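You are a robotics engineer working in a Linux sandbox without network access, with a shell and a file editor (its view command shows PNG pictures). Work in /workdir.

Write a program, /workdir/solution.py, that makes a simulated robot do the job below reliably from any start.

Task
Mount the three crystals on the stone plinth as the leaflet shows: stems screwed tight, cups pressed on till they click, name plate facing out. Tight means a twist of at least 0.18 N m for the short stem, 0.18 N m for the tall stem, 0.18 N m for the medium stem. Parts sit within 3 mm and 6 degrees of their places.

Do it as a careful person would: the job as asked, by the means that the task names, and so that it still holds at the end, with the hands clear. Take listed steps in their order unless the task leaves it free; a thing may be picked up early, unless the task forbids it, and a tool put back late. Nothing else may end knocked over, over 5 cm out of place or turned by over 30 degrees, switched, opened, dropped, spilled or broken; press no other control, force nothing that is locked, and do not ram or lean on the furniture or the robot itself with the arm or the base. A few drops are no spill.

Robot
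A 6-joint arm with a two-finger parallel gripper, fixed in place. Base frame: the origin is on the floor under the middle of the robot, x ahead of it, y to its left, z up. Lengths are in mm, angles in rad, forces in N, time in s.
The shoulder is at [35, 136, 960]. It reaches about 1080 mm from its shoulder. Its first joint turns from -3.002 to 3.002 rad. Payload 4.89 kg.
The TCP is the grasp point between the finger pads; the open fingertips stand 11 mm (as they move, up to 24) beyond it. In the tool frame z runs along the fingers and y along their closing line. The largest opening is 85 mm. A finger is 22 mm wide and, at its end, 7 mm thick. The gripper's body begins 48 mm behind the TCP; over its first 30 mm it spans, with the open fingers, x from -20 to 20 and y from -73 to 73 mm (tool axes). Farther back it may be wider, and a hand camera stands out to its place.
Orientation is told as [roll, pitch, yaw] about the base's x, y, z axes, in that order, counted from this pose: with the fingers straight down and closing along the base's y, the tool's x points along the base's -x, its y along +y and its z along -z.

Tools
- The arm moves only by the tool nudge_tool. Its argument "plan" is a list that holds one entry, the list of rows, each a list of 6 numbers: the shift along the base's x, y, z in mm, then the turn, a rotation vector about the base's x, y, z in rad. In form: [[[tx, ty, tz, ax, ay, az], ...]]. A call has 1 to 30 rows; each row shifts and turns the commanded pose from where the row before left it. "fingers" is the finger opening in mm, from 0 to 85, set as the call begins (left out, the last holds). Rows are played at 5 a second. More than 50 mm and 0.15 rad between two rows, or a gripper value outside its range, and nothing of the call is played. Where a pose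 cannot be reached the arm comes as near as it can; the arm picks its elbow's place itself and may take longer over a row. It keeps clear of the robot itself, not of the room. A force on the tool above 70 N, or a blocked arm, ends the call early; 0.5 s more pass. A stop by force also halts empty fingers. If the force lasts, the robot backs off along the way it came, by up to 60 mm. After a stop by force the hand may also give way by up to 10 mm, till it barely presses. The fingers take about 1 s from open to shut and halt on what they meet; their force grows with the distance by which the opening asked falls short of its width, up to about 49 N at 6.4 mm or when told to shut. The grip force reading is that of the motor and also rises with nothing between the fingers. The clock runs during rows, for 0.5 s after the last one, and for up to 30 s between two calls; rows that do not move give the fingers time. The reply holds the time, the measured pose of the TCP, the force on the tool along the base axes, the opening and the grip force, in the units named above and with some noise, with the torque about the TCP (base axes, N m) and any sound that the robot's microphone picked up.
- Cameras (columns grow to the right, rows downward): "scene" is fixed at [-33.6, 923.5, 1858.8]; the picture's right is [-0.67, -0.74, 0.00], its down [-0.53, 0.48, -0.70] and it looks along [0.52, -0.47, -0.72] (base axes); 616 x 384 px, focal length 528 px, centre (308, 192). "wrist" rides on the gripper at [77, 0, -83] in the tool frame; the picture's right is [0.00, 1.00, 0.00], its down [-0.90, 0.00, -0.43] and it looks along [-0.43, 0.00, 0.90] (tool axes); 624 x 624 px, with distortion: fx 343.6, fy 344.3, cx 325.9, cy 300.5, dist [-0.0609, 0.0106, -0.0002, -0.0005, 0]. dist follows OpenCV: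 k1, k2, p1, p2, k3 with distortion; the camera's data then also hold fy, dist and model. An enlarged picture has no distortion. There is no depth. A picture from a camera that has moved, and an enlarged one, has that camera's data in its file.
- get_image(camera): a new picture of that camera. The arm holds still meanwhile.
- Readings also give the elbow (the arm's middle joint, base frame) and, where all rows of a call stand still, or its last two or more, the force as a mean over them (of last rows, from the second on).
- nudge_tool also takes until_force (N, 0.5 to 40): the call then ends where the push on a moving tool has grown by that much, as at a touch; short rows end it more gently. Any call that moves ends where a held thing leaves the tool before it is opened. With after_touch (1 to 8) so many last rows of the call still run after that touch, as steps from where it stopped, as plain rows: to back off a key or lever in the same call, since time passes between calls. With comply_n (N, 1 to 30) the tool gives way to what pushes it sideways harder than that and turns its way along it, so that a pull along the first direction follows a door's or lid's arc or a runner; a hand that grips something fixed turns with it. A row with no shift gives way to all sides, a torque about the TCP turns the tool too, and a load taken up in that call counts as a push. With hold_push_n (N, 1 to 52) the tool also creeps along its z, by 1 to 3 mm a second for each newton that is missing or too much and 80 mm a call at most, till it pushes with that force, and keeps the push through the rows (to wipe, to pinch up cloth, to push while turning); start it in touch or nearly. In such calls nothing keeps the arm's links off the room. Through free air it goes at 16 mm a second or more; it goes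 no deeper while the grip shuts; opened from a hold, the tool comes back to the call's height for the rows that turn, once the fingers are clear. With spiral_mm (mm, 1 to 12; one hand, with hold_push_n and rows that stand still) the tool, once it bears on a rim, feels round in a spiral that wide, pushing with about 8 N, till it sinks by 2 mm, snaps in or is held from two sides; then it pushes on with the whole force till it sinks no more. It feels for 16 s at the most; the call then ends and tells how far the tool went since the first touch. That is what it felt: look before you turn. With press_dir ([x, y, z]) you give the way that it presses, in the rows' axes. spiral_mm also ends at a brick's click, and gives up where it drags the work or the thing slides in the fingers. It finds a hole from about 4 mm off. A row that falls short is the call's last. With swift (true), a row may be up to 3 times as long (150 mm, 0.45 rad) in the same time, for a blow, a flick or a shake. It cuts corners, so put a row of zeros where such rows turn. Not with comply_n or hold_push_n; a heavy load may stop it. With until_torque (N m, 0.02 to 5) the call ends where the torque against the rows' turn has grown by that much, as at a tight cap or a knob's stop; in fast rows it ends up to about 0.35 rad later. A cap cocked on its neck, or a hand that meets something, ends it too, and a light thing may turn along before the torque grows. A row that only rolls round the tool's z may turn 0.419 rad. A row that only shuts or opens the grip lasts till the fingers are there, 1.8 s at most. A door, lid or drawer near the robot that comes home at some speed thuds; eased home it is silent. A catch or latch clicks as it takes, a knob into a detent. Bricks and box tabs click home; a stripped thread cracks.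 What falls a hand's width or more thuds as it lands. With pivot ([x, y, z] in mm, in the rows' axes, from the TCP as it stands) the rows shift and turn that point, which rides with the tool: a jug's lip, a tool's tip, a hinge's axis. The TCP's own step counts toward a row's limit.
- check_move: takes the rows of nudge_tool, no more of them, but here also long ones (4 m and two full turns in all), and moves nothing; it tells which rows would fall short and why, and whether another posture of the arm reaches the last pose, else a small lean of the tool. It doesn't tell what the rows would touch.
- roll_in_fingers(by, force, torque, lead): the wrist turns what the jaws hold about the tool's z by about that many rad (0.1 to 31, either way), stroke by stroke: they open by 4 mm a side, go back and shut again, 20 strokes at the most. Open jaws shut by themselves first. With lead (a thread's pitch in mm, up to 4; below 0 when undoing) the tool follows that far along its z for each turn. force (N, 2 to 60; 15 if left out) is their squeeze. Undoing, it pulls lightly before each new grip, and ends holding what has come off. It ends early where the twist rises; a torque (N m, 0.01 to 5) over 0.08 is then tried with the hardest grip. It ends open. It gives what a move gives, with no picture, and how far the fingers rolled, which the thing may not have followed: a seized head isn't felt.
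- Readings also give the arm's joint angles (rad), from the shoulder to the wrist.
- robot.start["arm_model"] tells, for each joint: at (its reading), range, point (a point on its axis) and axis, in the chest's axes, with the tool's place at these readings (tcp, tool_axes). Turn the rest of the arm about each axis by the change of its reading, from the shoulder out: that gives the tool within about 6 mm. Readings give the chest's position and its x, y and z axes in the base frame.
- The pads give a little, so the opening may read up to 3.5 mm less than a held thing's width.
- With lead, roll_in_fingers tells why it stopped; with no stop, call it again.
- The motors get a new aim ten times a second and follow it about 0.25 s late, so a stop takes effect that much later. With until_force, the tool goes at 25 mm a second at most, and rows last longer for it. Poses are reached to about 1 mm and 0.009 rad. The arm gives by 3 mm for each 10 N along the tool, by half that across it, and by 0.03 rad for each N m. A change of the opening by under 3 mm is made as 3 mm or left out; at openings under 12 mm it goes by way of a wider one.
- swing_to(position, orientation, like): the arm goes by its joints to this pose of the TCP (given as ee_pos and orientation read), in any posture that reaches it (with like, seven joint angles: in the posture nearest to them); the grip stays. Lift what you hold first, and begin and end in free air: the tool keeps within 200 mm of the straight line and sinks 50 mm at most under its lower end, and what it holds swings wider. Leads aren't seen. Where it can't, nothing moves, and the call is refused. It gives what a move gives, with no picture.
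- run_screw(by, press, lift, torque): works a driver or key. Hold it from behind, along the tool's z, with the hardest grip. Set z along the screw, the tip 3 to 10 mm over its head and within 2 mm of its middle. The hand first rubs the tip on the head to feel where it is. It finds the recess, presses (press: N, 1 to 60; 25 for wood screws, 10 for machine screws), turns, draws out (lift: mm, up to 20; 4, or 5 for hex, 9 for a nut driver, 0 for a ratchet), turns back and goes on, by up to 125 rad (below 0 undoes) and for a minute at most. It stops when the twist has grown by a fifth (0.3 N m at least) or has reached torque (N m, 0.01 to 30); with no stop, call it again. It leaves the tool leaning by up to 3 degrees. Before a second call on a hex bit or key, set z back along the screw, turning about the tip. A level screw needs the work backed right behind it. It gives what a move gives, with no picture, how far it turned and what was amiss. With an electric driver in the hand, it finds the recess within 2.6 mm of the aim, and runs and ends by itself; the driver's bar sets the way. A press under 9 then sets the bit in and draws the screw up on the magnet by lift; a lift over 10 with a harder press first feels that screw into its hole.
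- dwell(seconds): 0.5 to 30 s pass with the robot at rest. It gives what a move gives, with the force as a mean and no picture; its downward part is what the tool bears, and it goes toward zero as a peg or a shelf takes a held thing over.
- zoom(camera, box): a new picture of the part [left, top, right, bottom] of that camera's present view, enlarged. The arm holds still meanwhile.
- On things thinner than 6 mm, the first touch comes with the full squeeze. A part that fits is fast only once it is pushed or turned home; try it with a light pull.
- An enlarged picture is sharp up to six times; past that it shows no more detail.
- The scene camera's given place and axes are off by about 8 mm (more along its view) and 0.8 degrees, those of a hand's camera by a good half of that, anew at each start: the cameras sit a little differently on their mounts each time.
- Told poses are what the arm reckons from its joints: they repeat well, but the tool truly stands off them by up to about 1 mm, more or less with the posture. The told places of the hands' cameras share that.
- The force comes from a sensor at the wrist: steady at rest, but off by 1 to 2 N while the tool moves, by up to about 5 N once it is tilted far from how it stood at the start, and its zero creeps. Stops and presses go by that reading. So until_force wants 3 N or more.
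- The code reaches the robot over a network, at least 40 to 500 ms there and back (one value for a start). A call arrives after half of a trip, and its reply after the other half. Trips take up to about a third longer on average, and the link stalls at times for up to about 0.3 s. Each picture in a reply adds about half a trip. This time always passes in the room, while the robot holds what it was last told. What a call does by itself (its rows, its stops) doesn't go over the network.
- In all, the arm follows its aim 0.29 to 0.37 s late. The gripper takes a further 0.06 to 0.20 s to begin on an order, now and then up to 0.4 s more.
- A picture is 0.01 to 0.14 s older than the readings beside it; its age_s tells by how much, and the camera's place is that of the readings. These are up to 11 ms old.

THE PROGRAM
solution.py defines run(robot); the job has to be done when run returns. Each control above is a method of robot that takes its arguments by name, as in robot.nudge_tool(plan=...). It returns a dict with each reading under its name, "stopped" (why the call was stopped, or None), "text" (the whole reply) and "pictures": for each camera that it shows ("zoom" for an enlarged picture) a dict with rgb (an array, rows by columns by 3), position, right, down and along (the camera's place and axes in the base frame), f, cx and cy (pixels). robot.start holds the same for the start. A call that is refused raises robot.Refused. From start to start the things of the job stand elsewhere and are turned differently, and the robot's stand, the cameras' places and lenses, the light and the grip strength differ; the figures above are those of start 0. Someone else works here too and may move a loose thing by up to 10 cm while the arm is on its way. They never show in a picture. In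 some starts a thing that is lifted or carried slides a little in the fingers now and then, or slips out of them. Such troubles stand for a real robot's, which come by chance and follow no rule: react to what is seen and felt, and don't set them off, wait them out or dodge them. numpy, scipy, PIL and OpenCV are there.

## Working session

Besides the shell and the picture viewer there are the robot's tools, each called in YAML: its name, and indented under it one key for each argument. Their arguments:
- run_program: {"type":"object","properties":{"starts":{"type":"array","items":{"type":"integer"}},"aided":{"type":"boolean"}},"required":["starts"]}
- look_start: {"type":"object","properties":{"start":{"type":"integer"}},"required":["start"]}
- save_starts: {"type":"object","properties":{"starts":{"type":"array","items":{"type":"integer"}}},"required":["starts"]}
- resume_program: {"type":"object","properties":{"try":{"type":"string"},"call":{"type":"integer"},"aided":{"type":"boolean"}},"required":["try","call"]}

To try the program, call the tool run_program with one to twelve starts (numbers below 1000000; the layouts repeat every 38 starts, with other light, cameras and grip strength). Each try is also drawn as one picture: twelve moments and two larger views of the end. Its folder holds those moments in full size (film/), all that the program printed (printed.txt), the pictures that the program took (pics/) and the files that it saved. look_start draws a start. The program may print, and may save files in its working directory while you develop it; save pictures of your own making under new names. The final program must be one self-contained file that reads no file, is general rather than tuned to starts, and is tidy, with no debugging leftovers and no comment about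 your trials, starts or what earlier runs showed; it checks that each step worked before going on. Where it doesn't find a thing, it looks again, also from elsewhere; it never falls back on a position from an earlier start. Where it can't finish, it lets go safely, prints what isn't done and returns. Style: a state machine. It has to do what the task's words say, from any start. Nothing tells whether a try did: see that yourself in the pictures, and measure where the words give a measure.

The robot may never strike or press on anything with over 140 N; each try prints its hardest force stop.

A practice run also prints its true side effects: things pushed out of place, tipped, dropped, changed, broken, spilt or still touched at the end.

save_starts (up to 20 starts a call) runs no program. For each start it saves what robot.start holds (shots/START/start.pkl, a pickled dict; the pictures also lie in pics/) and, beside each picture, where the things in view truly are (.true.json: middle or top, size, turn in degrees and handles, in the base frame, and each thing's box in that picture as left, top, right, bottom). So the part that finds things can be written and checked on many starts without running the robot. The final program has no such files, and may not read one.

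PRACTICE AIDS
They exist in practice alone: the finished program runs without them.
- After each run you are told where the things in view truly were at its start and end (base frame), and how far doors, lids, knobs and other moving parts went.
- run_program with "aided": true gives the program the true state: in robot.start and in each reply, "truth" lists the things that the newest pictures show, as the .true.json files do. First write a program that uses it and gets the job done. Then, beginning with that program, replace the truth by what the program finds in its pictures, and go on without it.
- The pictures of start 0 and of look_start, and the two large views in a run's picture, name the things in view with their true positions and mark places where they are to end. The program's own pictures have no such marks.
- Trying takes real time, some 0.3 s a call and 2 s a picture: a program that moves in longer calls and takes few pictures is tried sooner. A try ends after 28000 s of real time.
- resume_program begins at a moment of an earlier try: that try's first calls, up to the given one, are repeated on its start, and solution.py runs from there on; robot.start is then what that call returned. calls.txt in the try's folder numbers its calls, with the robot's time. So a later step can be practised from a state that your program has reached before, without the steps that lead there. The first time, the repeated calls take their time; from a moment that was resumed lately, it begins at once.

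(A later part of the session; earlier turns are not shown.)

```bash
cd /workdir && cat src/g_planner.py
```

```text
# ---------------------------------------------------------------- choosing grips

APPROACH = 45.0  # the last stretch to a grip and the first one away from it run along the fingers
RELEASE = 10.0  # how much wider than a thing the fingers open to let go of it
HOVER = 22.0  # how far above its place a held thing pauses
RUN_UP = 3.0  # how far from a thing the fingertips start that are to push it

# Where the pads may bear on a round thing: heights from and to, width, first spin and spin step about its axis.
WAISTS = {
    "short stem": [(27, 38, 25, 0, 15), (0, 14, 29, 0, 15)],
    "tall stem": [(82, 93, 25, 0, 15), (0, 14, 29, 0, 15), (22, 76, 14, 0, 15)],
    "medium stem": [(52, 63, 25, 0, 15), (0, 14, 29, 0, 15), (22, 46, 14, 0, 15)],
    "claw cup": [(10, 22, 43, 0, 60), (31, 35, 55, 30, 60), (0, 9, 16, 0, 15)],
    "deep cup": [(10, 32, 32, 0, 15), (0, 9, 16, 0, 15)],
    "wide cup": [(10, 21, 44, 0, 15), (0, 9, 16, 0, 15)],
    "rose quartz ball": [(19, 29, 48, 0, 15)],
    "amethyst point": [(0, 58, 22.5, 0, 60), (0, 58, 25, 30, 60)],
    "selenite tower": [(1, 30, 38, 0, 15), (33, 47, 30.5, 0, 15)],
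}

Grip = collections.namedtuple("Grip", "hand width slant merit")  # hand: the tool's pose in the thing's frame
Purpose = collections.namedtuple("Purpose", "goals cost final")  # goals, cost: of a grip; goals as (merit, pose) pairs
Move = collections.namedtuple("Move", "merit name grip opening goal final")
Shove = collections.namedtuple("Shove", "name tool shift on_top")  # on_top: the fingertips drag instead of pushing


def waist_grips(name, low, high, width):
    """Grips across a waist with the fingers in the thing's x-z plane."""
    tip, pads = fingertip(width), hand_balls(width + 4.8)
    generator = np.arange(low + 0.5, high)[:, None] * Z
    balance = SHAPES[name].patch[:, 2].mean()
    heights = np.linspace(low + 7, high - 7, round((high - low) / 11)) if high - low > 20 else [(low + high) / 2]
    slants, asides = np.radians(np.arange(-142.5, 143, 7.5)), (-9, -4, 0, 4, 9) if name in CUPS else (-4, 0, 4)
    for height, slant, depth, aside in itertools.product(heights, slants, (3, 6, 9, 13), asides):
        R = turn(slant * Y) @ FINGERS_DOWN
        hand = Pose(height * Z - R @ [aside, 0, tip - depth], R)
        x, _, z = hand.local(generator).T
        contact = np.sum((np.abs(x) < 10.5) & (z < tip - 1) & (z > tip - 37))
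        if contact >= min(6, high - low) and np.min(distances_to(name, Pose(), hand.at(pads[:, :3])) - pads[:, 3]) > -0.2:
            yield Grip(hand, width, abs(slant), 0.5 * min(contact, 14) + 2.2 * np.sqrt(depth) - 0.3 * abs(aside)
                       - 0.06 * abs(height - balance))


@functools.cache
def spins(first, step):
    return np.array([turn(angle * Z) for angle in np.radians(np.arange(first, 360, step))])


def end_grips(name):
    """Grips from end to end, for a thing that lies with its side against something."""
    length = 34.0 if name == "claw cup" else SHAPES[name].height
    R = np.column_stack([Y, Z, X])
    return [Grip(Pose(length / 2 * Z - (fingertip(length) - depth) * X, R), length, np.pi / 2, depth / 2)
            for depth in (5, 9) if length < 80 and name != "rose quartz ball"]


def plate_grips(width, slants, places, heights):
    """Grips across a plate's y, with the fingers' lowest corner at one of these heights in its frame."""
    for slant, x, height in itertools.product(np.radians(slants), places, heights):
        R = turn(slant * Y) @ FINGERS_DOWN
        tip = np.array([x, 0, height + 11 * abs(np.sin(slant))])
        yield Grip(Pose(tip - fingertip(width) * R[:, 2], R), width, abs(slant),
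                   12 - abs(x) * (0.05 + width / 200) - 4 * abs(np.sin(slant)) - (0.3 + width / 20) * (height - heights[0]))


def step_plate_grips():
    """Grips on the long edges, and on the faces for when it leans on something; near the middle, as it is heavy."""
    yield from plate_grips(44, np.arange(-30, 31, 7.5), range(-48, 49, 12), (-2, 1.7, 3.0))
    on_edge = Pose((0, PLATE_THICKNESS / 2, 22), turn(np.pi / 2 * X))
    for grip in plate_grips(PLATE_THICKNESS, (-15, 0, 15), range(-48, 49, 12), (24, 30, 33, 36)):
        yield grip._replace(hand=on_edge.inverse() @ grip.hand, slant=np.pi / 2)


def name_plate_grips():
    """Grips on the faces, from the top edge or from an end, and on the long edges for when it lies flat."""
    yield from plate_grips(3, np.arange(-30, 31, 3.75), range(-36, 37, 6), (12.5, 16, 20))
    for side in (-1, 1):
        yield from plate_grips(3, side * np.arange(37.5, 68, 7.5), side * np.arange(-10, 35, 11), (11,))
        for grip in plate_grips(3, side * np.arange(75, 136, 7.5), (side * 28,), (4,)):
            yield grip._replace(merit=6.0)
    for grip in plate_grips(30, np.arange(-60, 61, 7.5), range(-24, 25, 12), (1.7, 3.0)):
        yield grip._replace(hand=LYING.inverse() @ grip.hand)
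        yield grip._replace(hand=LYING.inverse() @ HALF_TURN @ grip.hand)


@functools.cache
def grips_on(name):
    """Pairs of a grip and the turns about the thing's axis that make more grips of it."""
    if name in WAISTS:
        kinds = [(waist_grips(name, low, high, width), first, step) for low, high, width, first, step in WAISTS[name]]
        return [(grip._replace(merit=grip.merit - first / 15), spins(first, step))
                for grips, first, step in kinds + [(end_grips(name), 0, 15)] for grip in grips]
    return [(grip, spins(0, 180)) for grip in (step_plate_grips() if name == "step plate" else name_plate_grips())]


def within(most, cost):
    """A grip's cost by its slant, up to the most that will do."""
    return lambda grip: cost(grip.slant) if grip.slant <= most else np.inf


def from_above(places, grip):
    return [(merit, place) for merit, place in places if (place @ grip.hand).axis[2] < 0]


class Planner:
    """Chooses how to take a thing and where to put it: at its seat, or first somewhere handier."""

    def __init__(self, arm, scene):
        self.arm, self.scene = arm, scene
        self.tried = collections.defaultdict(list)  # tool poses already used, so that a grip that failed is varied
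        self.pushes = []  # (place, way) of pushes already made, which are not made again

    def opening_for(self, tool, width, others, everything):
        """(room, opening) with which the fingers best get round a thing, or None."""
        arm = self.arm
        if arm.room(others, tool, width + 3.6, spare=0.8, enough=1) < 0:
            return None
        if arm.kinematics.easy_joints(tool.shifted(25 * Z), 0.5) is None:
            return None
        options = [(min(arm.room(others, tool, width + 2 * play, spare=0.8, enough=4), play - 1.2), width + 2 * play)
                   for play in (8, 5, 3, 1.8) if width + 2 * play <= 85]
        for room, opening in sorted(options, reverse=True):
            if room > 0 and all(arm.room(everything, tool.shifted(-back * tool.axis), opening, spare=0.6, enough=1) > 0
                                for back in (4, 10, 18, 30, APPROACH)):
                return room, opening
        return None

    def delivery(self, name, grip, spin, purpose, obstacles):
        """The best (merit, goal) for a thing in this grip, taken with the wrist at spin; or None."""
        arm = self.arm
        options = []
        for merit, goal in purpose.goals(grip):
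            q = arm.kinematics.easy_joints(goal @ grip.hand, 0.8)
            if q is not None:
                options.append((merit - 0.25 * q[5] ** 2 - 0.4 * abs(q[5] + spin), goal))
        best = None
        for merit, goal in sorted(options, key=lambda option: -option[0]):
            if best and merit < best[0]:
                break
            tool = (goal @ grip.hand).shifted(3.5 * Z)
            poses = [tool, tool.shifted(-APPROACH * tool.axis)] + [tool.shifted(k * HOVER * Z) for k in (1, 2, 3, 4)]
            if purpose.final and name in STEMS:
                poses += [tool.turned(turn(a * Z), goal.p) for a in (-0.6, -0.3, 0.3, 0.6)]
            room = 8.0
            for pose in poses:
                if room > 0:
                    room = arm.room(obstacles, pose, min(grip.width + RELEASE, 85), spare=0.6, enough=room)
            if room > 0 and (best is None or merit + 1.5 * (room - 8) > best[0]):
                best = merit + 1.5 * (room - 8), goal
        return best

    def ranked_grips(self, name, pose, purpose):
        """(highest merit to hope for, merit, grip) for the grips that come from above, the best first."""
        options = []
        for grip, turns in grips_on(name):
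            if purpose.cost(grip) < np.inf:
                ups = pose.R[2] @ turns
                balls = moved_balls(grip.hand, hand_balls(grip.width + 3.6))
                lowest = np.min(ups @ balls[:, :3].T - balls[:, 3], axis=1) + pose.p[2] - self.scene.bench.level
                tilts = np.arccos(np.clip(-ups @ grip.hand.axis, -1, 1))
                merits = grip.merit - purpose.cost(grip) - 5 * tilts ** 2
                options += [(merits[k] + 5 * np.sqrt(min(lowest[k], 4)), merits[k], grip, turns, k)
                            for k in np.flatnonzero((tilts < 1.105) & (lowest > 0))]
        for hope, merit, grip, turns, k in sorted(options, key=lambda option: -option[0]):
            yield hope, merit, grip._replace(hand=Pose(R=turns[k]) @ grip.hand)

    def best(self, name, purpose, ignore=()):
        """The best move for a purpose, or None."""
        pose = self.scene.poses[name]
        everything, others = self.scene.obstacles(ignore), self.scene.obstacles((name, *ignore))
        best, delivered, hopeless = None, 0, collections.Counter()
        for hope, merit, grip in self.ranked_grips(name, pose, purpose):
            if best and (hope < best.merit + 1 or delivered > 30):
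                break
            tool = pose @ grip.hand
            kind = grip.width, *np.round(grip.hand.R[2], 2), round(grip.hand.p[2] / 8)
            fingers = hopeless[kind] < 3 and self.opening_for(tool, grip.width, others, everything)
            if not fingers:
                continue
            spin = self.arm.wrist(tool)[2]
            merit += 5 * np.sqrt(fingers[0]) - 0.25 * spin ** 2 - 4 * sum(
                np.linalg.norm(tool.at(60 * np.eye(3)) - old.at(60 * np.eye(3))) < 25 for old in self.tried[name])
            if best and merit < best.merit:
                continue
            found = self.delivery(name, grip, spin, purpose, others)
            delivered += bool(found)
            hopeless[kind] += not found and name in WAISTS
            if found and (best is None or merit + found[0] > best.merit):
                best = Move(merit + found[0], name, grip, fingers[1], found[1], purpose.final)
        return best

    def free_spots(self, name, shun):
        """(merit, point) for a few bare places on the bench, well away from its edges and easy to reach."""
        scene, bench = self.scene, self.scene.bench
        points = grid(bench.frame, *(np.arange(a, b, 18.0) for a, b in zip(bench.low, bench.high))).reshape(-1, 3)
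        stretch = np.linalg.norm((points - self.arm.kinematics.base)[:, :2], axis=1)
        way = sum(np.linalg.norm(points - pose.p, axis=1) for pose in (scene.poses[name], scene.seats(name)[0]))
        merits = -0.012 * way - 0.06 * np.maximum(stretch - 790, 0) + 0.06 * np.minimum(bench.inset(points), 170)
        free = scene.free_round(points, name) - min(SHAPES[name].radius, 48)
        merits += 0.25 * np.minimum(free, 40) + 0.05 * np.minimum(scene.free_round(points, name, (60, 100)), 120)
        fit_for_use = (bench.inset(points) > 60) & (stretch < 880) & (free > 12)
        for old in self.tried[name]:
            merits -= 6 * (np.linalg.norm((points - old.p)[:, :2], axis=1) < 80)
        if shun is not None:
            fit_for_use &= np.linalg.norm(points - shun, axis=1) > 170
        chosen, walls = [], Obstacles([(bench.frame, bench.solids()[1:])])
        for k in np.flatnonzero(fit_for_use):
            merits[k] += 0.15 * max(self.arm.room(walls, self.arm.kinematics.posed(points[k], (0, 0, 0)), 85, enough=90), -50)
        for (spacing, count), k in itertools.product(((55, 7), (140, 10)), np.argsort(-merits)):
            if len(chosen) < count and fit_for_use[k] and all(np.linalg.norm(points[k] - points[j]) > spacing for j in chosen):
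                chosen.append(k)
        return [(merits[k] - merits[chosen[0]], points[k]) for k in chosen]

    def to_mount(self, name):
        seats = [(0, seat) for seat in self.scene.seats(name)]
        return Purpose(lambda grip: seats, within(0.45 if name in STEMS + CUPS else 0.6, lambda slant: 25 * slant), True)

    def to_stand(self, name, shun=None):
        places = [(merit, level_pose(point, k * np.pi / 6)) for merit, point in self.free_spots(name, shun)
                  for k in range(12)]
        return Purpose(lambda grip: places, within(1.1, lambda slant: 5 * slant ** 2), False)

    def to_lay(self, name, shun=None):
        """Lying on its side, at places from which it can be stood up next."""
        shape, scene = SHAPES[name], self.scene
        shallow = shape.height < 1.5 * shape.radius  # would roll on its rim; let go aslant, it sinks onto its boss
        lying = min(resting_attitudes(shape, [0], shallow), key=lambda attitude: abs(attitude.axis[2] - 0.3 * shallow))
        outward = yaw_of(lying.axis if shallow else -lying.axis)
        options = [(merit - 4 * abs(swing), level_pose(point, yaw_of(point) - outward + swing) @ lying)
                   for merit, point in self.free_spots(name, shun) for swing in (0, -0.5, 0.5, -1.0, 1.0, -1.5, 1.5)]
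        grips = self.ranked_grips(name, lying.shifted(scene.bench.level * Z), self.to_stand(name))
        grips = list(itertools.islice(grips, 0, 60, 3))
        others, spine = scene.obstacles((name,)), np.outer(np.linspace(0, shape.height, 4), Z)
        places = list(itertools.islice((
            (merit, place) for merit, place in sorted(options, key=lambda option: -option[0])
            if scene.free_round(place.at(spine), name).min() > shape.radius + 14
            and all(any(self.opening_for((place @ grip.hand).shifted(by * place.axis * [1, 1, 0]), grip.width, others, others)
                        for _, _, grip in grips) for by in (-6, 6))), 24))
        rolls = [level_pose((0, 0, 0), k * np.pi / 12) for k in range(24)]

        def goals(grip):
            roll = min(rolls, key=lambda other: (lying @ other @ grip.hand).axis[2])
            return [(merit, place @ roll) for merit, place in places]

        return Purpose(goals, lambda grip: 5 * (grip.slant - np.pi / 2) ** 2, False)

    def to_end(self, holders):
        """The name plate, stood on one end so that its faces come free, at places where it can be righted next."""
        name, righted = "name plate", self.to_stand("name plate")

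        def promising(place):
            with self.scene.supposing({name: place}):
                return self.best(name, righted)

        places = filter(promising, (place for holder in holders for place in ends_in(holder)))
        places = [(0, place) for place in itertools.islice(places, 8)]

        def cost(grip):
            tilt = np.arccos(abs(grip.hand.axis[0]))
            return 5 * tilt ** 2 if tilt < 1.1 else np.inf

        return Purpose(lambda grip: from_above(places, grip), cost, False)

    def to_spread(self):
        """The name plate, flat on a free part of the bench and with one end toward the robot."""
        places = [(merit - 4 * abs(swing), level_pose(point, yaw_of(point) + swing) @ end @ LYING @ face)
                  for merit, point in self.free_spots("name plate", None) for swing in (0, -0.5, 0.5)
                  for end in (Pose(), HALF_TURN) for face in (Pose(), HALF_TURN)]
        return Purpose(lambda grip: from_above(places, grip), lambda grip: 0.0 if grip.width > 20 else np.inf, False)

    def to_tip(self):
        """The step plate held by its faces, with one long edge on a free part of the bench, so that it sinks flat."""
        places = [(merit, level_pose(point + 22 * np.sin(0.65) * Z, k * np.pi / 6) @ Pose(R=turn(side * 0.65 * X)))
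                  for merit, point in self.free_spots("step plate", None) for k in range(12) for side in (-1, 1)]
        spine = np.outer(np.linspace(-90, 90, 10), X)
        places = [(merit, place) for merit, place in places if self.scene.bench.inset(place.at(spine)).min() > 40
                  and self.scene.free_round(place.at(spine), "step plate").min() > 42]
        return Purpose(lambda grip: from_above(places, grip), lambda grip: 0.0 if grip.width < 20 else np.inf, False)

    def purposes(self, name, mount, shun):
        """What may be done with a thing, the most useful first."""
        if mount:
            yield self.to_mount(name)
        yield self.to_tip() if name == "step plate" else self.to_stand(name, shun)
        if name in WAISTS:
            yield self.to_lay(name, shun)
        elif name == "name plate":
            if "crystal board" in self.scene.poses:
                yield self.to_end(self.scene.poses["crystal board"] @ HOLDER.shifted(x * X) for x in (-22, 22))
            yield self.to_end(level_pose(point, yaw_of(point) + np.pi / 2) for _, point in self.free_spots(name, shun))
            yield self.to_spread()

    def plan(self, name, due=True, ignore=(), shun=None):
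        """The next move for a thing that is due to be mounted, or else only to be put handier; or None."""
        pose = self.scene.poses[name]
        mount = due and (is_upright(pose) if name in WAISTS else pose.axis[2] > 0.5)
        return next(filter(None, (self.best(name, purpose, ignore) for purpose in self.purposes(name, mount, shun))), None)

    def in_place(self, name):
        """A move that only takes hold of a stem or cup where it stands, to fasten it; or None."""
        here = [(0, self.scene.poses[name])]
        return self.best(name, self.to_mount(name)._replace(goals=lambda grip: here))

    def pressing(self, name):
        """A move that sets the fingertips on a cup: shut on its floor or, if it is too narrow, apart on its rim."""
        shape, others = SHAPES[name], self.scene.obstacles((name,))
        gap, height = (0.0, CUP_FLOOR) if shape.radius >= 20 else (2 * shape.radius - 9.5, shape.height)
        for slant in sorted(np.arange(-0.39, 0.4, 0.065), key=abs):
            R = turn(slant * Y) @ FINGERS_DOWN
            lowest = [np.clip(-140 * R[2, 0], -4, 4), 0, fingertip(gap)]
            grip = Grip(Pose(height * Z - R @ lowest, R), gap, abs(slant), 0)
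            found = self.delivery(name, grip, self.arm.wrist()[2], self.to_mount(name), others)
            if found:
                return Move(found[0], name, grip, gap, found[1], True)
        return None

    def amend(self, move, mount, shun):
        """The move for the held thing as it now sits in the fingers, or None."""
        arm = self.arm
        grip = move.grip._replace(hand=arm.in_hand.inverse(), width=round(arm.gap))
        for purpose in self.purposes(move.name, mount, shun):
            found = self.delivery(move.name, grip, arm.wrist()[2], purpose, self.scene.obstacles((move.name,)))
            if found:
                return move._replace(grip=grip, goal=found[1], final=purpose.final)
        return None

    def shut_in_later(self, name):
        """Whether a thing could not be taken any more once the parts before it are mounted."""
        before = itertools.takewhile(lambda other: other != name, SEATS)
        with self.scene.supposing({other: self.scene.seats(other)[0] for other in before}):
            return self.plan(name) is None

    def blocker(self, name):
        """A loose part that is in the way of taking a thing and can itself be moved, or None."""
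        scene = self.scene
        point = scene.poses[name].at(SHAPES[name].middle)
        near = sorted(WAISTS.keys() & scene.poses.keys() - {name, *scene.mounted},
                      key=lambda other: distances_to(other, scene.poses[other], point[None])[0])[:4]
        for count in range(1, len(near) + 1):
            if self.plan(name, ignore=near[:count]):
                return next((other for other in near[count - 1::-1] if self.plan(other, False, shun=point)), None)
        return None

    def ease(self, name, pose, others):
        """How well the fingers could get round a thing that lay there: 0 not at all, 1 barely, 2 with room to spare."""
        grips = [grip for _, _, grip in self.ranked_grips(name, pose, Purpose(None, lambda grip: 0.0, False))]
        return sum(any(self.opening_for(pose @ grip.hand, grip.width + play, others, others)
                       for grip in grips[::len(grips) // 60 + 1]) for play in (3, 16))

    def escapes(self, name):
        """(point, shift, whether it swings) for pushes under which a thing could move, those first that set it free."""
        scene, pose, shape = self.scene, self.scene.poses[name], SHAPES[name]
        skin, others = moved_balls(pose.shifted(3 * Z), skin_balls(shape))[:, :3], scene.obstacles((name,))
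        gap, inset = others.distances(skin, 2.0).min() - 1, min(scene.bench.inset(skin).min() - 1, 70)
        centre, along = pose.at(shape.patch.mean(0)), yaw_of(pose.axis if name in WAISTS else pose.R[:, 0])
        spread = np.mean(np.sum((skin - centre)[:, :2] ** 2, axis=1))

        def worth(points):
            stretch = np.linalg.norm((points - self.arm.kinematics.base)[:, :2], axis=1)
            free = np.minimum(scene.free_round(points, name, (5, 22, 60)), 40)
            return free.min() + np.mean(free + 0.2 * (np.minimum(scene.bench.inset(points), 100) - np.maximum(stretch, 760)))

        options = []
        ways = [way for way in map(heading, along + np.arange(24) * np.pi / 12)
                if all(np.linalg.norm(pose.p - place) > 15 or way @ old < 0.6 for place, old in self.pushes)]
        for way, share in itertools.product(ways, (0, -0.33, 0.33, -0.7, 0.7)):
            across = np.cross(Z, way)
            lever, run = share * np.abs((skin - centre) @ across).max(), []
            for length in range(10, 51 if share else 81 + 40 * (name == "step plate"), 10):
                swing = -length * lever / (spread + lever ** 2)
                there = pose.turned(turn(swing * Z), centre).shifted((length + swing * lever) * way)
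                points = there.at(pose.local(skin))
                if abs(swing) > 1.2 or others.distances(points, 2.0).min() < gap or scene.bench.inset(points).min() < inset:
                    break
                if length > 10 and all(np.linalg.norm(there.p - place) > 15 for place, _ in self.pushes):
                    run.append((worth(points) - 0.05 * length - 5 * abs(share), there, lever * across, length * way))
            options += sorted(run[:-1], key=lambda option: option[0])[-1:] + run[-1:]
        options = sorted(options, key=lambda option: -option[0])
        options[:24] = sorted(options[:24], key=lambda option: -self.ease(name, option[1], others))
        return [(centre + lever, shift, lever.any()) for _, _, lever, shift in options]

    def shoves(self, name):
        """Ways to set the shut fingertips on or behind a thing and move it, the most useful first."""
        pose, shape = self.scene.poses[name], SHAPES[name]
        itself, tips = Obstacles([(pose, shape.solids)]), hand_balls(0)[hand_balls(0)[:, 3] < 6]
        low, high = np.sort(pose.at(skin_balls(shape)[:, :3])[:, 2])[[0, -1]]
        leans = [np.eye(3)] + [turn(tilt * heading(k * np.pi / 4)) for tilt in (0.3, 0.6, 0.9) for k in range(8)]

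        def tools(point, way, levels):
            for level, lean, quarter in itertools.product(levels, leans, range(4)):
                R = lean @ turn((yaw_of(way) + quarter * np.pi / 2) * Z) @ FINGERS_DOWN
                tool = Pose(point - fingertip(0) * R[:, 2], R)
                yield tool.shifted((level - tool.at(tips[:, :3])[:, 2].min()) * Z)

        for point, shift, swings in self.escapes(name):
            way = unit(shift)
            if high - low < 9 and not swings:
                yield from (Shove(name, tool, shift, True) for tool in tools(point, way, [high + 2]))
            for tool in tools(point - (shape.size + 20) * way, way, np.arange(low + 1.7, high - 1, 5)[:5]):
                for _ in range(8):
                    tool = tool.shifted((itself.gap(moved_balls(tool, tips)) - RUN_UP) * way)
                if itself.gap(moved_balls(tool.shifted(3 * RUN_UP * way), tips)) < -2:
                    yield Shove(name, tool, shift, False)

    def shove(self, name):
        """A shove that gets a thing out of a corner and for which the hand has room, or None."""
        others, everything = self.scene.obstacles((name,)), self.scene.obstacles()

        def clear(obstacles, tool, shifts):
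            return all(self.arm.room(obstacles, tool.shifted(shift), 0, spare=0.6, enough=1) > 0 for shift in shifts)

        for shove in self.shoves(name):
            if (clear(everything, shove.tool, (up * Z for up in (0, 8, 18, 30, APPROACH)))
                    and clear(others, shove.tool, (t * shove.shift + up * Z for up in (0, 25) for t in np.linspace(1, 0, 9)))):
                self.pushes.append((self.scene.poses[name].p, unit(shove.shift)))
                return shove
        return None
```

```bash
cd /workdir && cat src/h_fitter.py src/i_job.py
```

```text
# ---------------------------------------------------------------- handling the parts

# How far above its seat a part first meets what takes it, and below which it has found its way in.
ENTRY = {"step plate": 15.0, "name plate": 10.0, "rose quartz ball": 8.0, "amethyst point": 18.0, "selenite tower": 7.0}
ENTRY |= dict.fromkeys(STEMS, 10.0) | dict.fromkeys(CUPS, PIN_LENGTH)
INSIDE = {"step plate": 4.5, "name plate": 6.5, "rose quartz ball": 4.0, "amethyst point": 4.5, "selenite tower": 3.5}
INSIDE |= dict.fromkeys(STEMS, 7.5) | dict.fromkeys(CUPS, 3.5)
LEAD, STROKE = 1.25, 2.1  # the studs' pitch, and how far the hand turns a stem in one go
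DRAG = 11.0  # the push with which the fingertips take a plate along
FIRM = 50.0  # more than any push fit needs
TIGHT = 0.32  # N m: the 0.18 asked for, with a margin for the sensor's noise


def clicked(heard):
    return "snap" in heard or "click" in heard


def centred(name, in_hand):
    """A thing's pose in the tool frame once the fingers have squared it and pushed it to their middle."""
    pinch = in_hand.local(15 * Z)
    if name in WAISTS and abs(in_hand.axis[1]) > 0.7:
        about, swing = in_hand.at(SHAPES[name].middle), turn_onto(in_hand.axis, in_hand.axis * Y)
    elif name in WAISTS:
        about, swing = in_hand.at(pinch * Z), turn_onto(in_hand.axis, in_hand.axis * [1, 0, 1])
    else:
        k = np.argmax(np.abs(in_hand.R[1]))
        pinch[k] = SHAPES[name].solids[0, k]
        about, swing = in_hand.at(pinch), turn_onto(in_hand.R[:, k], in_hand.R[:, k] * Y)
    return in_hand.turned(swing, about).shifted(-about * Y)


class Fitter:
    """Takes things, sets them down and fits them."""

    def __init__(self, arm, scene):
        self.arm, self.scene = arm, scene
        self.pictured = None  # the held thing's pose in the tool frame, as the camera shows it
        self.clarity = 0.0  # its likeness when the fingers had just shut

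    @property
    def edge_on(self):
        """Whether a plate is held by its faces. The camera sees only its rim then, which does not show a slide."""
        return self.arm.gap < 6

    def take(self, move):
        """Goes to a thing, sees that it is still there and shuts the fingers on it."""
        arm, name = self.arm, move.name
        shape, pose = SHAPES[name], self.scene.poses[name]
        tool = pose @ move.grip.hand
        ready = tool.shifted(-APPROACH * tool.axis)
        arm.travel(ready, move.opening)
        arm.settle(ready)
        middle = pose.at(shape.middle)
        view = arm.close_up(middle, shape.size + 20)
        view.screens = self.scene.screens(name)
        seen = fit(shape, pose, [view], LEVEL)
        shift = np.linalg.norm(np.cross(seen.at(shape.middle) - middle, unit(middle - view.camera.p)))
        print("LAST LOOK", name, round(shift, 1), round(likeness(shape, seen, [view], least=0.3), 2), dev_err(name, pose))  # DEV
        if shift > 3 or likeness(shape, seen, [view], least=0.3) < POSSIBLE:
            raise Trouble(f"the {name} is no longer where it was")
        arm.straight(tool, stride=5.0, until_force=9.0)
        if (tool.p - arm.tool.p) @ tool.axis > 2.5:
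            arm.straight(ready)
            raise Trouble(f"the fingers met something on their way to the {name}")
        if isinstance(shape, Flat) and move.grip.width > 20:
            self.reach_under(shape, pose, move.grip.width)
        arm.fingers(0)
        arm.fingers(0)
        if not -4.5 < arm.gap - move.grip.width < 3.5 or arm.gap < EMPTY:
            self.let_go(max(move.opening, arm.gap + 4))
            raise Trouble(f"the fingers did not close on the {name}")
        arm.held, arm.in_hand, arm.heard = name, centred(name, arm.tool.inverse() @ pose), ""
        self.clarity, self.pictured = self.picture_hold(arm.in_hand, 10)
        if self.clarity > SURE and apart(shape, self.pictured, arm.in_hand) > 3:
            arm.in_hand = centred(name, self.pictured)

    def reach_under(self, shape, pose, width):
        """Sinks the fingertips past a thin plate's underside, or till they all but touch what it lies on."""
        arm, centre, halves = self.arm, shape.solids[0, :3], shape.solids[0, 3:6]
        normal = pose.R[:, halves.argmin()] * np.sign(pose.R[2, halves.argmin()])
        corners = arm.tool.at([(x, 0, fingertip(width)) for x in (-11, 11)])
        short = np.min((corners - pose.at(centre)) @ normal) + halves.min()
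        if short > 0:
            loose, growth = arm.force, fingertip(width) - fingertip(arm.gap)
            arm.straight(arm.aim.shifted(-(short + growth + 2.5) * normal), stride=0.8, until_force=3.0)
            for _ in range(4):
                arm.play([], rest=2)
                push = (arm.force - loose) @ normal
                print("UNDER", round(short, 1), round(push, 1), arm.tool.p.round(1))  # DEV
                if push < 2:
                    break
                arm.play([arm.aim.shifted(0.3 * push * normal)])
            arm.play([arm.aim.shifted(0.6 * growth * abs(normal @ arm.tool.axis) * normal)])

    def picture_hold(self, guess, reach):
        """Likeness and pose in the tool frame of the held thing, which may have slid up to reach from the guess."""
        arm = self.arm
        if self.edge_on:
            return 0.0, guess
        shape, pose = SHAPES[arm.held], arm.tool @ guess
        views = [arm.close_up(pose.at(shape.middle), shape.size + reach + 5)]
        views[0].screens = self.scene.screens(arm.held)
        pinch, closing = arm.tool.at(15 * Z), arm.tool.R[:, 1]
        down = unit(closing[2] * closing - Z)
        swivel = 0.0 if isinstance(shape, Ball) else min(0.2, 8 / shape.size)

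        def fitted(start, give, spreads):
            seen = fit(shape, start, views, give * np.array([3, 1, 5, 0, swivel, 0]), spreads, arm.tool.R)
            return likeness(shape, seen, views, 0.5, 0.3), seen

        stayed = fitted(pose, 0.12, (1.2, 0.8, 0.5, 0.3))
        swings = np.unique(swivel * np.arange(-reach // 5, reach // 5 + 1))
        slid = max((fitted(pose.turned(turn(swing * closing), pinch).shifted(drop * down), 1.0, (2.5, 1.5, 0.9, 0.5, 0.3))
                    for drop in range(-5, reach + 1, 5) for swing in swings),
                   key=lambda entry: entry[0] - 0.004 * apart(shape, entry[1], pose))
        score, seen = stayed if stayed[0] > 0.75 * slid[0] else slid
        print("HOLD", arm.held, "stay", round(stayed[0], 2), round(apart(shape, stayed[1], pose), 1), "slid", round(slid[0], 2), round(apart(shape, slid[1], pose), 1), "held:", dev_err(arm.held, arm.tool @ arm.in_hand), "seen:", dev_err(arm.held, seen))  # DEV
        return score, arm.tool.inverse() @ seen

    def check_hold(self):
        """Follows the held thing if it has slid in the fingers; tells how far that was, or inf if it is not made out."""
        arm = self.arm
        score, seen = self.picture_hold(self.pictured, 10)
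        if score < 0.7 * self.clarity or apart(SHAPES[arm.held], seen, self.pictured) > 3:
            score, seen = self.picture_hold(self.pictured, 35)
        if score < min(0.5 * self.clarity, POSSIBLE):
            return np.inf
        slid = apart(SHAPES[arm.held], seen, self.pictured)
        if slid > 1.2:
            arm.in_hand = centred(arm.held, seen @ self.pictured.inverse() @ arm.in_hand)
            self.pictured = seen
        return slid

    def lift(self):
        arm = self.arm
        rest = arm.aim
        if arm.straight(rest.shifted(24 * Z), stride=5.0, until_force=16.0):
            arm.straight(rest)
            name = arm.held
            self.let_go(arm.gap + 6)
            raise Trouble(f"the {name} is held down")

    def let_go(self, opening):
        """Opens the fingers and draws them off what they held."""
        arm = self.arm
        if arm.held:
            self.scene.place(arm.held, arm.tool @ arm.in_hand)
        arm.held = None
        arm.fingers(opening)
        arm.straight(arm.aim.shifted(-APPROACH * arm.aim.axis), stride=9.0)

    def shove(self, name, tool, shift, on_top):
        """With the shut fingertips, pushes a thing gently along or drags a plate by its top."""
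        arm, over, way = self.arm, tool.shifted(APPROACH * Z), unit(shift)
        arm.travel(over, 0)
        arm.settle(over)
        if arm.straight(tool.shifted(-6 * on_top * Z), stride=2.0, until_force=4.0) and not on_top:
            arm.straight(arm.aim.shifted(1.2 * Z))
        if arm.aim.p[2] > tool.p[2] + 5:
            self.scene.mark(arm.tool.at(fingertip(0) * Z))
            raise Trouble(f"the fingers met something beside the {name}")
        if on_top:
            arm.play([], 3, hold_push_n=DRAG, press_dir=[0, 0, -1])
            arm.straight(arm.aim.shifted(shift), stride=2.5, hold_push_n=DRAG, press_dir=[0, 0, -1])
        else:
            arm.straight(arm.aim.shifted(shift), stride=2.5, until_force=12.0)
            arm.straight(arm.aim.shifted(-RUN_UP * way))
        self.scene.place(name, self.scene.poses[name].shifted(max((arm.tool.p - tool.p) @ way, 0) * way))
        arm.straight(arm.aim.shifted(25 * Z), stride=5.0)

    def hover(self, goal, height):
        """Brings the held thing exactly above the goal, from nearby."""
        arm = self.arm
        over = (goal @ arm.in_hand.inverse()).shifted(height * Z)
        arm.straight(over, stride=5.0, swing=0.05, rest=1)
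        arm.settle(over, arm.in_hand.p)

    def above(self, goal):
        return (self.arm.tool @ self.arm.in_hand).p[2] - goal.p[2]

    def lower(self, goal, force=4.0):
        """Lowers the held thing till it bears on something; tells how far above the goal that is."""
        arm = self.arm
        arm.straight(arm.aim.shifted(-(self.above(goal) + 6) * Z), stride=1.5, until_force=force)
        print("LOWERED", arm.held, round(self.above(goal), 1))  # DEV
        return self.above(goal)

    def feel_in(self):
        """Feels round for the way in and pushes the held thing down it. Tells whether it sank or is held by the sides."""
        return "two sides" in (self.arm.play([], 10, hold_push_n=8.0, spiral_mm=3.5, press_dir=[0, 0, -1]) or "")

    def slot_in(self, goal):
        """Lowers an end of the held name plate into its holder; where it lands on the rim, tries to either side."""
        for aside in (0, 1.2, -1.2, 2.4, -2.4, 3.6, -3.6):
            there = goal.shifted(aside * goal.R[:, 1])
            self.hover(there, ENTRY["name plate"] + 4)
            if self.lower(there, 6.0) < 4:
                return
        raise Trouble("the name plate did not go in")

    def insert(self, goal):
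        """Lowers the held part onto or into what takes it."""
        name = self.arm.held
        self.hover(goal, ENTRY[name] + 5)
        left = self.lower(goal, 4.0 if name in WAISTS else 6.0)
        if left < -3.5:
            raise Trouble(f"nothing took the {name}")
        if left > INSIDE[name] and name != "rose quartz ball":
            caught = self.feel_in() and self.edge_on  # then it may be deeper than it seems, after a slide
            print("FELT", name, round(self.above(goal), 1))  # DEV
            if self.above(goal) > INSIDE[name] and not caught:
                raise Trouble(f"the {name} did not go in")

    def push_home(self):
        """Pushes down in small steps, and eases off again. Tells whether it clicked or stood a firm push."""
        arm = self.arm
        top, loose, home = arm.tool.p[2], arm.force[2], clicked(arm.heard)
        while not home and top - arm.tool.p[2] < 5 and top - arm.aim.p[2] < 40:
            arm.play([arm.aim.shifted(-1.5 * Z)], rest=2)
            home = clicked(arm.heard) or arm.force[2] - loose > FIRM
            print("PUSH", round(top - arm.tool.p[2], 1), round(arm.force[2] - loose, 1), arm.heard)  # DEV
        arm.play([arm.aim.shifted((arm.tool.p - arm.aim.p) * Z)])
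        return home

    def press(self):
        """Presses the held cup onto its pin and lets go. Tells whether it clicked before it slid in the grip."""
        arm, name = self.arm, self.arm.held
        home = self.push_home() and clicked(arm.heard)
        self.let_go(arm.gap + 16)
        cup = self.scene.poses[name]
        self.scene.place(name, Pose(self.scene.seats(name)[0].p, turn_onto(cup.axis, Z) @ cup.R))
        return home

    def press_with_tips(self, move):
        """Presses a cup that sits on its pin with the fingertips. Tells whether it went home."""
        arm, tool = self.arm, move.goal @ move.grip.hand
        over = tool.shifted(2 * HOVER * Z)
        arm.travel(over, move.opening)
        arm.settle(over)
        arm.heard = ""
        arm.straight(arm.aim.shifted(-(2 * HOVER + 5) * Z), stride=2.0, until_force=5.0)
        print("TIPS", (arm.tool.p - tool.p).round(1))  # DEV
        home = -2.5 < arm.tool.p[2] - tool.p[2] < 8 and self.push_home()
        arm.straight(over, stride=9.0)
        return home

    def free_swing(self, centre, sense):
        """How far the hand can turn one way round the stem that it holds."""
        arm = self.arm
        obstacles = self.scene.obstacles((arm.held,))
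        for angle in np.arange(0.1, STROKE + 0.35, 0.1):
            pose = arm.aim.turned(turn(sense * angle * Z), centre)
            if min(arm.room(obstacles, pose.shifted(-sunk * Z), arm.gap + RELEASE, spare=0.4) for sunk in (0, 5)) < 0:
                break
        return angle - 0.1

    def twist(self, centre):
        """The torque on the hand about an upright axis, in N m."""
        arm = self.arm
        return (arm.moment + np.cross(arm.tool.p - centre, arm.force) / 1000)[2]

    def tighten(self, centre, slack):
        """With the hardest grip, turns on in small steps. Tells whether the twist rose to tight."""
        arm = self.arm
        arm.fingers(0)
        for _ in range(14):
            arm.play([arm.aim.turned(turn(-0.015 * Z), centre)], rest=2)
            if self.twist(centre) - slack >= TIGHT:
                print("TIGHT", round(self.twist(centre) - slack, 2))  # DEV
                return True
        return False

    def screw(self):
        """Turns the held stem down its stud, stroke by stroke, and lets go. Tells whether it came tight."""
        arm = self.arm
        name, home, width, stem = arm.held, arm.aim, arm.gap, arm.tool @ arm.in_hand
        ahead = self.free_swing(stem.p, -1) - 0.2
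        behind = min(self.free_swing(stem.p, 1), STROKE - ahead)
        if ahead + behind < 0.3:
            raise Trouble(f"there is no room to turn the {name}")
        seat = self.scene.seats(name)[0]
        travel = np.clip(self.above(seat), 0, 5)
        self.scene.place(name, seat)
        arm.held = None
        first, turned, drift, slack, tight = 0.0, 0.0, np.zeros(3), self.twist(stem.p), False

        def at(angle, total):
            return home.turned(turn(-angle * Z), stem.p).shifted(drift - min(LEAD * total / (2 * np.pi), travel) * Z)

        while turned <= 50 and not tight:
            loose = arm.force
            arm.fingers(width - 2)
            closing = arm.tool.R[:, 1] * [1, 1, 0]
            drift += 0.1 * np.clip((arm.force - loose) @ closing, -8, 8) * closing
            angles = np.linspace(first, ahead, int(abs(ahead - first) / 0.075) + 2)[1:]
            stopped = arm.play([at(a, turned + a - first) for a in angles], until_torque=0.09)
            last = -turn_vector(arm.tool.R @ home.R.T)[2]
            turned += max(last - first, 0.2)
            tight = bool(stopped or self.twist(stem.p) - slack > 0.12) and self.tighten(stem.p + drift, slack)
            arm.fingers(width + RELEASE)
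            first, last = 0.0 if tight or turned > 50 else -behind, -turn_vector(arm.aim.R @ home.R.T)[2]
            arm.play([at(a, turned) for a in np.linspace(last, first, int(abs(last - first) / 0.28) + 2)[1:]], 2, swift=True)
            slack = self.twist(stem.p)
        print("SCREWED", name, tight, round(turned, 1), round(ahead, 1), round(behind, 1), drift.round(1))  # DEV
        self.let_go(width + RELEASE)
        return tight


# ---------------------------------------------------------------- the job

class Job:
    """The state machine. Each state is a method that does one step, checks it and returns the next state."""

    PATIENCE = 20  # setbacks and extra moves allowed for one part

    def __init__(self, robot):
        self.scene = Scene()
        self.arm = Arm(robot, self.scene)
        self.surveyor = Surveyor(self.arm, self.scene)
        self.planner = Planner(self.arm, self.scene)
        self.fitter = Fitter(self.arm, self.scene)
        self.surveyed = False
        self.plinth_fresh = False  # whether the plinth was measured anew for the due part
        self.errands = []  # (part, place to keep it away from) for parts to be moved before their turn
        self.fastened = set()  # stems that came tight and cups that clicked
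        self.name = self.move = self.trouble = None
        self.setbacks = 0  # with the due part
        self.stumbles = 0  # setbacks since it was last taken
        self.misses = 0  # tries at its seat that failed since the plinth was measured

    def work(self):
        state = self.survey
        state = dev_first(self, state)  # DEV
        while state:
            try:
                dev_state(self, state)  # DEV
                state = state()
            except Trouble as trouble:
                print(f"Setback: {trouble}.")
                self.trouble = trouble
                self.setbacks += 1
                state = self.recover if self.setbacks <= self.PATIENCE else self.give_up

    @property
    def twist(self):
        """Makes each new look after a setback come from elsewhere."""
        return (0.0, 0.6, -0.6)[self.setbacks % 3]

    def survey(self):
        self.surveyor.overview(self.twist / 2)
        self.surveyor.measure_plinth()
        self.surveyed = True
        return self.search

    def search(self):
        if self.name in self.scene.poses and self.name not in self.scene.mounted:
            self.surveyor.doubt(self.name)
        self.surveyor.search(getattr(self.trouble, "near", None), self.twist)
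        self.errands = [(name, None) for name in WAISTS if name in self.scene.poses and name != self.scene.due
                        and name not in self.scene.mounted and self.planner.shut_in_later(name)]
        return self.locate

    def locate(self):
        if not self.scene.due:
            return self.review
        self.name = self.errands[0][0] if self.errands else self.scene.due
        if self.errands and self.name not in self.scene.poses:
            self.errands.pop(0)
            return self.locate
        self.scene.place(self.name, self.surveyor.inspect(self.name, self.twist))
        return self.plan_errand if self.errands else self.decide

    def plan_errand(self):
        self.move = self.planner.plan(self.name, False, shun=self.errands[0][1])
        if not self.move:
            self.errands.pop(0)
        return self.grasp if self.move else self.locate

    def seated(self, name):
        aside, up, angle = self.scene.misfit(name, self.scene.poses[name])
        print("MISFIT", name, round(aside, 1), round(up, 1), round(angle, 3))  # DEV
        return np.hypot(aside, up) < 2.8 and angle < 0.1

    def started(self, name):
        """Whether a stem or cup is on its stud or pin, from which it must not be pulled."""
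        aside, up, angle = self.scene.misfit(name, self.scene.poses[name])
        return name in STEMS + CUPS and aside < 3.5 and up < 7.5 and angle < 0.15

    def decide(self):
        """Ticks the due part off if it is seen to be mounted; otherwise plans its next move."""
        scene, name = self.scene, self.name
        if not self.seated(name) and (self.misses or scene.misfit(name, scene.poses[name])[0] < 15):
            self.surveyor.remeasure_plinth(self.twist)
            self.plinth_fresh, self.misses = True, 0
        if self.seated(name) and (name in self.fastened or name not in STEMS + CUPS):
            print(f"Mounted: {name}.")
            scene.mounted.append(name)
            self.plinth_fresh, self.setbacks, self.misses = False, 0, 0
            return self.locate
        self.fastened.discard(name)
        if name in CUPS and self.started(name):
            return self.press
        self.move = self.planner.in_place(name) if self.started(name) else self.planner.plan(name)
        return self.grasp if self.move else self.make_room

    def make_room(self):
        """For a part that cannot be taken: has a neighbour moved, or pushes the part itself out of its corner."""
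        name, point = self.name, self.scene.poses[self.name].p
        blocker = self.planner.blocker(name)
        if blocker:
            self.errands.append((blocker, point))
            raise Trouble(f"the {blocker} is in the way of the {name}")
        shove = not self.started(name) and self.planner.shove(name)
        if not shove:
            raise Lost(f"there is no way to take the {name}", point)
        self.fitter.shove(*shove)
        raise Trouble(f"the {name} had to be pushed clear")

    def grasp(self):
        move, self.stumbles = self.move, 0
        print("MOVE", move.name, move.final, "w", move.grip.width, "slant", round(np.degrees(move.grip.slant)), "open", move.opening, "merit", round(move.merit, 1), move.goal.p.round(0), round(move.goal.axis[2], 2))  # DEV
        self.planner.tried[move.name].append(self.scene.poses[move.name] @ move.grip.hand)
        self.fitter.take(move)
        if move.final and self.started(move.name):
            return self.fasten
        self.fitter.lift()
        return self.carry

    def redirect(self, mount):
        """Chooses a goal for the held part as it now sits in the fingers; after repeated setbacks, one elsewhere."""
        slid = apart(SHAPES[self.name], self.arm.in_hand, self.move.grip.hand.inverse())
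        mount = mount and self.move.final and (slid < 6 or self.name not in STEMS + CUPS)
        move = self.planner.amend(self.move, mount, self.move.goal.p if self.stumbles > 2 else None)
        self.move = move or self.move
        return self.carry if move else self.put_back

    def carry(self):
        """Takes the held part to above its goal and sees that it has not slid in the fingers."""
        arm, name, move = self.arm, self.name, self.move
        if apart(SHAPES[name], arm.in_hand, move.grip.hand.inverse()) > 3:
            return self.redirect(True)
        height = HOVER + ENTRY[name] * (move.final or name == "name plate")
        arm.travel((move.goal @ arm.in_hand.inverse()).shifted(height * Z))
        if self.fitter.check_hold() > 3:
            raise Trouble(f"the {name} slid in the fingers")
        return self.insert if move.final else self.set_down

    def set_down(self):
        goal = self.move.goal
        if self.name == "name plate" and abs(goal.R[2, 0]) > 0.9:
            self.fitter.slot_in(goal)
        else:
            self.fitter.hover(goal, HOVER)
            left = self.fitter.lower(goal.shifted(-4 * Z)) - 4
            if left > 5.5 and not self.fitter.edge_on and self.fitter.check_hold() < 3:
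                self.scene.mark(goal.p + left * Z)
                raise Trouble(f"something is under the {self.name}")
        self.fitter.let_go(self.arm.gap + RELEASE + 3)
        if self.errands:
            self.errands.pop(0)
        else:
            self.setbacks += 1
        return self.locate if self.setbacks <= self.PATIENCE else self.give_up

    def put_back(self):
        """Returns the held part to where it was taken from."""
        arm, place = self.arm, self.scene.poses[self.arm.held]
        arm.travel((place @ arm.in_hand.inverse()).shifted(HOVER * Z))
        self.fitter.lower(place)
        self.fitter.let_go(arm.gap + 6)
        raise Trouble(f"the {self.name} had to be put back")

    def shed(self):
        """Lays the held part down by touch alone: at a free place or, failing that, right below."""
        arm, name = self.arm, self.arm.held
        for _, point in self.planner.free_spots(name, None):
            with contextlib.suppress(Trouble):
                arm.travel(arm.kinematics.posed(point + (2 * SHAPES[name].size + 40) * Z, arm.wrist()))
                break
        if arm.held:
            arm.straight(arm.aim.shifted((self.scene.bench.level - arm.aim.p[2]) * Z), stride=3.0, until_force=4.0)
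            self.fitter.let_go(arm.gap + RELEASE + 3)
        raise Lost(f"the {name} had to be laid down", arm.tool.p)

    def insert(self):
        """Sees that the plinth is where it was, and lowers the held part to its seat."""
        self.misses += 1
        if not self.plinth_fresh and not self.surveyor.plinth_in_place():
            raise Trouble("the plinth is not where it was")
        self.fitter.insert(self.move.goal)
        self.misses = 0
        return self.fasten if self.name in STEMS + CUPS else self.release

    def fasten(self):
        home = self.fitter.screw() if self.name in STEMS else self.fitter.press()
        home = home and not (globals().get("DEV_TIPS") and self.name in CUPS)  # DEV
        if not home:
            raise Trouble(f"the {self.name} is not fast yet")
        self.fastened.add(self.name)
        return self.locate

    def press(self):
        move = self.planner.pressing(self.name)
        if not (move and self.fitter.press_with_tips(move)):
            raise Trouble(f"the {self.name} could not be pressed home")
        self.fastened.add(self.name)
        return self.locate

    def release(self):
        self.fitter.let_go(self.arm.gap + RELEASE)
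        self.scene.place(self.name, self.move.goal)
        self.setbacks += 1
        return self.locate if self.setbacks <= self.PATIENCE + 1 else self.give_up

    def review(self):
        """Looks once more at the crystals, which only rest in their cups."""
        for name in CRYSTALS:
            self.scene.mounted.remove(name)
            self.scene.place(name, self.surveyor.inspect(name, self.twist))
            if not self.seated(name):
                raise Trouble(f"the {name} has shifted")
            self.scene.mounted.append(name)
        return self.withdraw

    def recover(self):
        """Gets clear after a setback. A held part that missed its seat is set down, to be measured anew."""
        arm = self.arm
        arm.back_off()
        if not self.surveyed:
            return self.survey
        if not arm.held:
            return self.search if isinstance(self.trouble, Lost) else self.locate
        self.stumbles += 1
        if self.stumbles > 4 or self.fitter.check_hold() == np.inf:
            return self.shed
        return self.redirect(not self.misses)

    def give_up(self):
        """Lets go of what is held, as gently as it can."""
        with contextlib.suppress(Trouble):
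            self.arm.back_off()
            if self.arm.held:
                self.shed()
        with contextlib.suppress(Trouble):
            if self.arm.held:
                self.fitter.let_go(self.arm.gap + RELEASE)
        return self.withdraw

    def withdraw(self):
        with contextlib.suppress(Trouble):
            self.arm.travel(self.arm.home)
        undone = [name for name in SEATS if name not in self.scene.mounted]
        print(f"Not done: {', '.join(undone)}." if undone else "The crystal stand is complete.")


def run(robot):
    robot = Spy(robot)  # DEV
    Job(robot).work()
```

```bash
cd /workdir && cat dev/state.py | head -60; grep -n "name plate" runs/044_start61/printed.txt | head -30; cut -c1-70 runs/044_start61/states.txt | grep "name plate" | head -20
```

```text
# dev: keep / restore the job for resume_program
_N0=[0]
_P=lambda p:p and (p.p.round(3).tolist(),p.R.round(6).tolist())
def dev_state(J,state):
    n=_n[0]+_N0[0]; print('== %s %s (call %d, cpu %.0f, real %.0f)'%(state.__name__,J.name,n,_time.process_time(),_time.time()-_t0))
    if not J.surveyed: return
    sc,arm=J.scene,J.arm; b=sc.bench; m=J.move
    S=dict(n=n,state=state.__name__,poses={k:_P(p) for k,p in sc.poses.items()},clutter=sc.clutter.round(0).astype(int).tolist(),bench=(_P(b.frame),b.low.tolist(),b.high.tolist()),offset=_P(arm.optics.offset),tint=arm.optics.tint.tolist(),held=arm.held,in_hand=_P(arm.in_hand),aim=_P(arm.aim),
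        kin={k:np.asarray(v).tolist() for k,v in vars(arm.kinematics).items()},lens={k:float(arm.lens[k]) for k in ('f','cx','cy')},mounted=list(sc.mounted),fastened=list(J.fastened),name=J.name,rest=_P(arm.home),
        move=m and (m.name,_P(m.grip.hand),float(m.grip.width),float(m.grip.slant),float(m.opening),_P(m.goal),m.final),pictured=_P(J.fitter.pictured),clarity=J.fitter.clarity,errands=[(a,None if c is None else list(map(float,c))) for a,c in J.errands],setbacks=J.setbacks,
        near=None if getattr(J.trouble,'near',None) is None else J.trouble.near.tolist())
    open('states.txt','a').write(repr(S)+'\n')
def dev_restore(J,S):
    sc,arm=J.scene,J.arm; Q=lambda v:v and Pose(v[0],Rotation.from_matrix(v[1]).as_matrix())
    sc.poses={n:Q(v) for n,v in S['poses'].items()}; sc.clutter=np.reshape(S['clutter'],(-1,7)).astype(float); sc.bench=Bench(Q(S['bench'][0]),*S['bench'][1:]); sc.mounted=S['mounted']
    arm.kinematics.__dict__={k:np.array(v) for k,v in S['kin'].items()}; arm.lens=dict(S['lens'],rgb=np.zeros((624,624,3))); arm.optics.offset=Q(S['offset']); arm.optics.tint=np.array(S['tint'])
    arm.held=S['held']; arm.in_hand=Q(S['in_hand']); arm.aim=Q(S['aim']); J.fastened=set(S['fastened']); J.name=S['name']; arm.home=Q(S['rest']); J.surveyed=True; m=S['move']
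    J.move=m and Move(0,m[0],Grip(Q(m[1]),m[2],m[3],0),m[4],Q(m[5]),m[6]); J.fitter.pictured=Q(S['pictured']); J.fitter.clarity=S['clarity']; J.errands=[(a,c and np.array(c)) for a,c in S['errands']]; J.setbacks=S['setbacks']
    if S['near']: J.trouble=Lost('',np.array(S['near']))
def dev_first(J,state):
    if 'STATE' not in globals(): return state
    _N0[0]=STATE['n']; dev_restore(J,STATE); J.arm.robot.gap=J.arm.gap
    return globals().get('dev_hook',lambda J,s:s)(J,getattr(J,STATE['state']))
def dev_err(n,p):
    t=TRUTH.get({'plinth':'stone plinth'}.get(n,n))
    return t and 'err%s tilt %d/%d'%(_f(p.at(t['size'][2]/2*Z)-t['centre']),round(np.degrees(angle_between(p.axis,Z))),t['tilt'])+(' yaw%+.1f'%np.degrees(wrapped(yaw_of(p.R[:,0])-np.radians(t['yaw']))) if 'pl' in n else '') or ''
```

```bash
cd /workdir && cat sm.sh seg.sh ev.sh; ./sm.sh 045 | cut -c1-220 | tail -60
```

```text
# sm.sh RUNPREFIX : one-line summaries
for d in /workdir/runs/$1*; do echo "--- $(basename $d): $(grep -c '^Mounted' $d/log.txt) mounted; $(tail -1 $d/log.txt | cut -c1-60)"; grep -n '^Setback' $d/log.txt | sed 's/Setback: //; s/the //g' | awk -F: '{if($2==p){c++}else{if(p)print l":" p (c>1?" x"c:"");p=$2;l=$1;c=1}}END{if(p)print l":" p (c>1?" x"c:"")}' | cut -c1-110 | head -${2:-30}; tail -3 $d/printed.txt | cut -c1-200; done
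# seg.sh RUN from_regex nlines [occurrence]
f=$(ls -d /workdir/runs/$1)/log.txt; n=$(grep -n "$2" $f | sed -n "${4:-1}p" | cut -d: -f1); sed -n "$((n-${5:-0})),$((n+$3))p" $f | sed 's/<[a-z_<]*//; s/until_/u/; s/fingers=\([0-9.]*\)/f\1/; s/stopped in row/stop/; s/ t[0-9]* / /' | cut -c1-${W:-190}
# ev.sh RUN regex before after
grep '^INSPECT\|^LAST\|^HOLD\|^Setback\|^MOVE\|^PARTS\|^LOWER\|^FELT\|^Mounted\|^PLINTH\|^TIPS\|stop [0-9]*: [^t]' /workdir/runs/$1/log.txt | grep -B${3:-3} -A${4:-3} "$2" | sed 's/np.float64//g' | cut -c1-170
--- 045_start71: 11 mounted; The crystal stand is complete.
203:short stem is no longer where it was.
215:short stem is not where it was.
--- 045_start72: 11 mounted; The crystal stand is complete.
--- 045_start73: 11 mounted; The crystal stand is complete.
613:claw cup is no longer where it was.
625:claw cup is not where it was.
--- 045_start74: 11 mounted; The crystal stand is complete.
1032:name plate is no longer where it was.
--- 045_start75: 11 mounted; The crystal stand is complete.
735:deep cup is no longer where it was.
747:deep cup is not where it was.
--- 045_start76: 9 mounted; Not done: selenite tower, name plate.
180:short stem is no longer where it was.
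192:short stem is not where it was.
1073:selenite tower had to be pushed clear. x21
--- 045_start77: 11 mounted; The crystal stand is complete.
--- 045_start78: 11 mounted; The crystal stand is complete.
103:step plate slid in fingers.
113:step plate left fingers.
--- 045_start79: 11 mounted; The crystal stand is complete.
170:short stem is no longer where it was.
182:short stem is not where it was.
--- 045_start80: 11 mounted; The crystal stand is complete.
```

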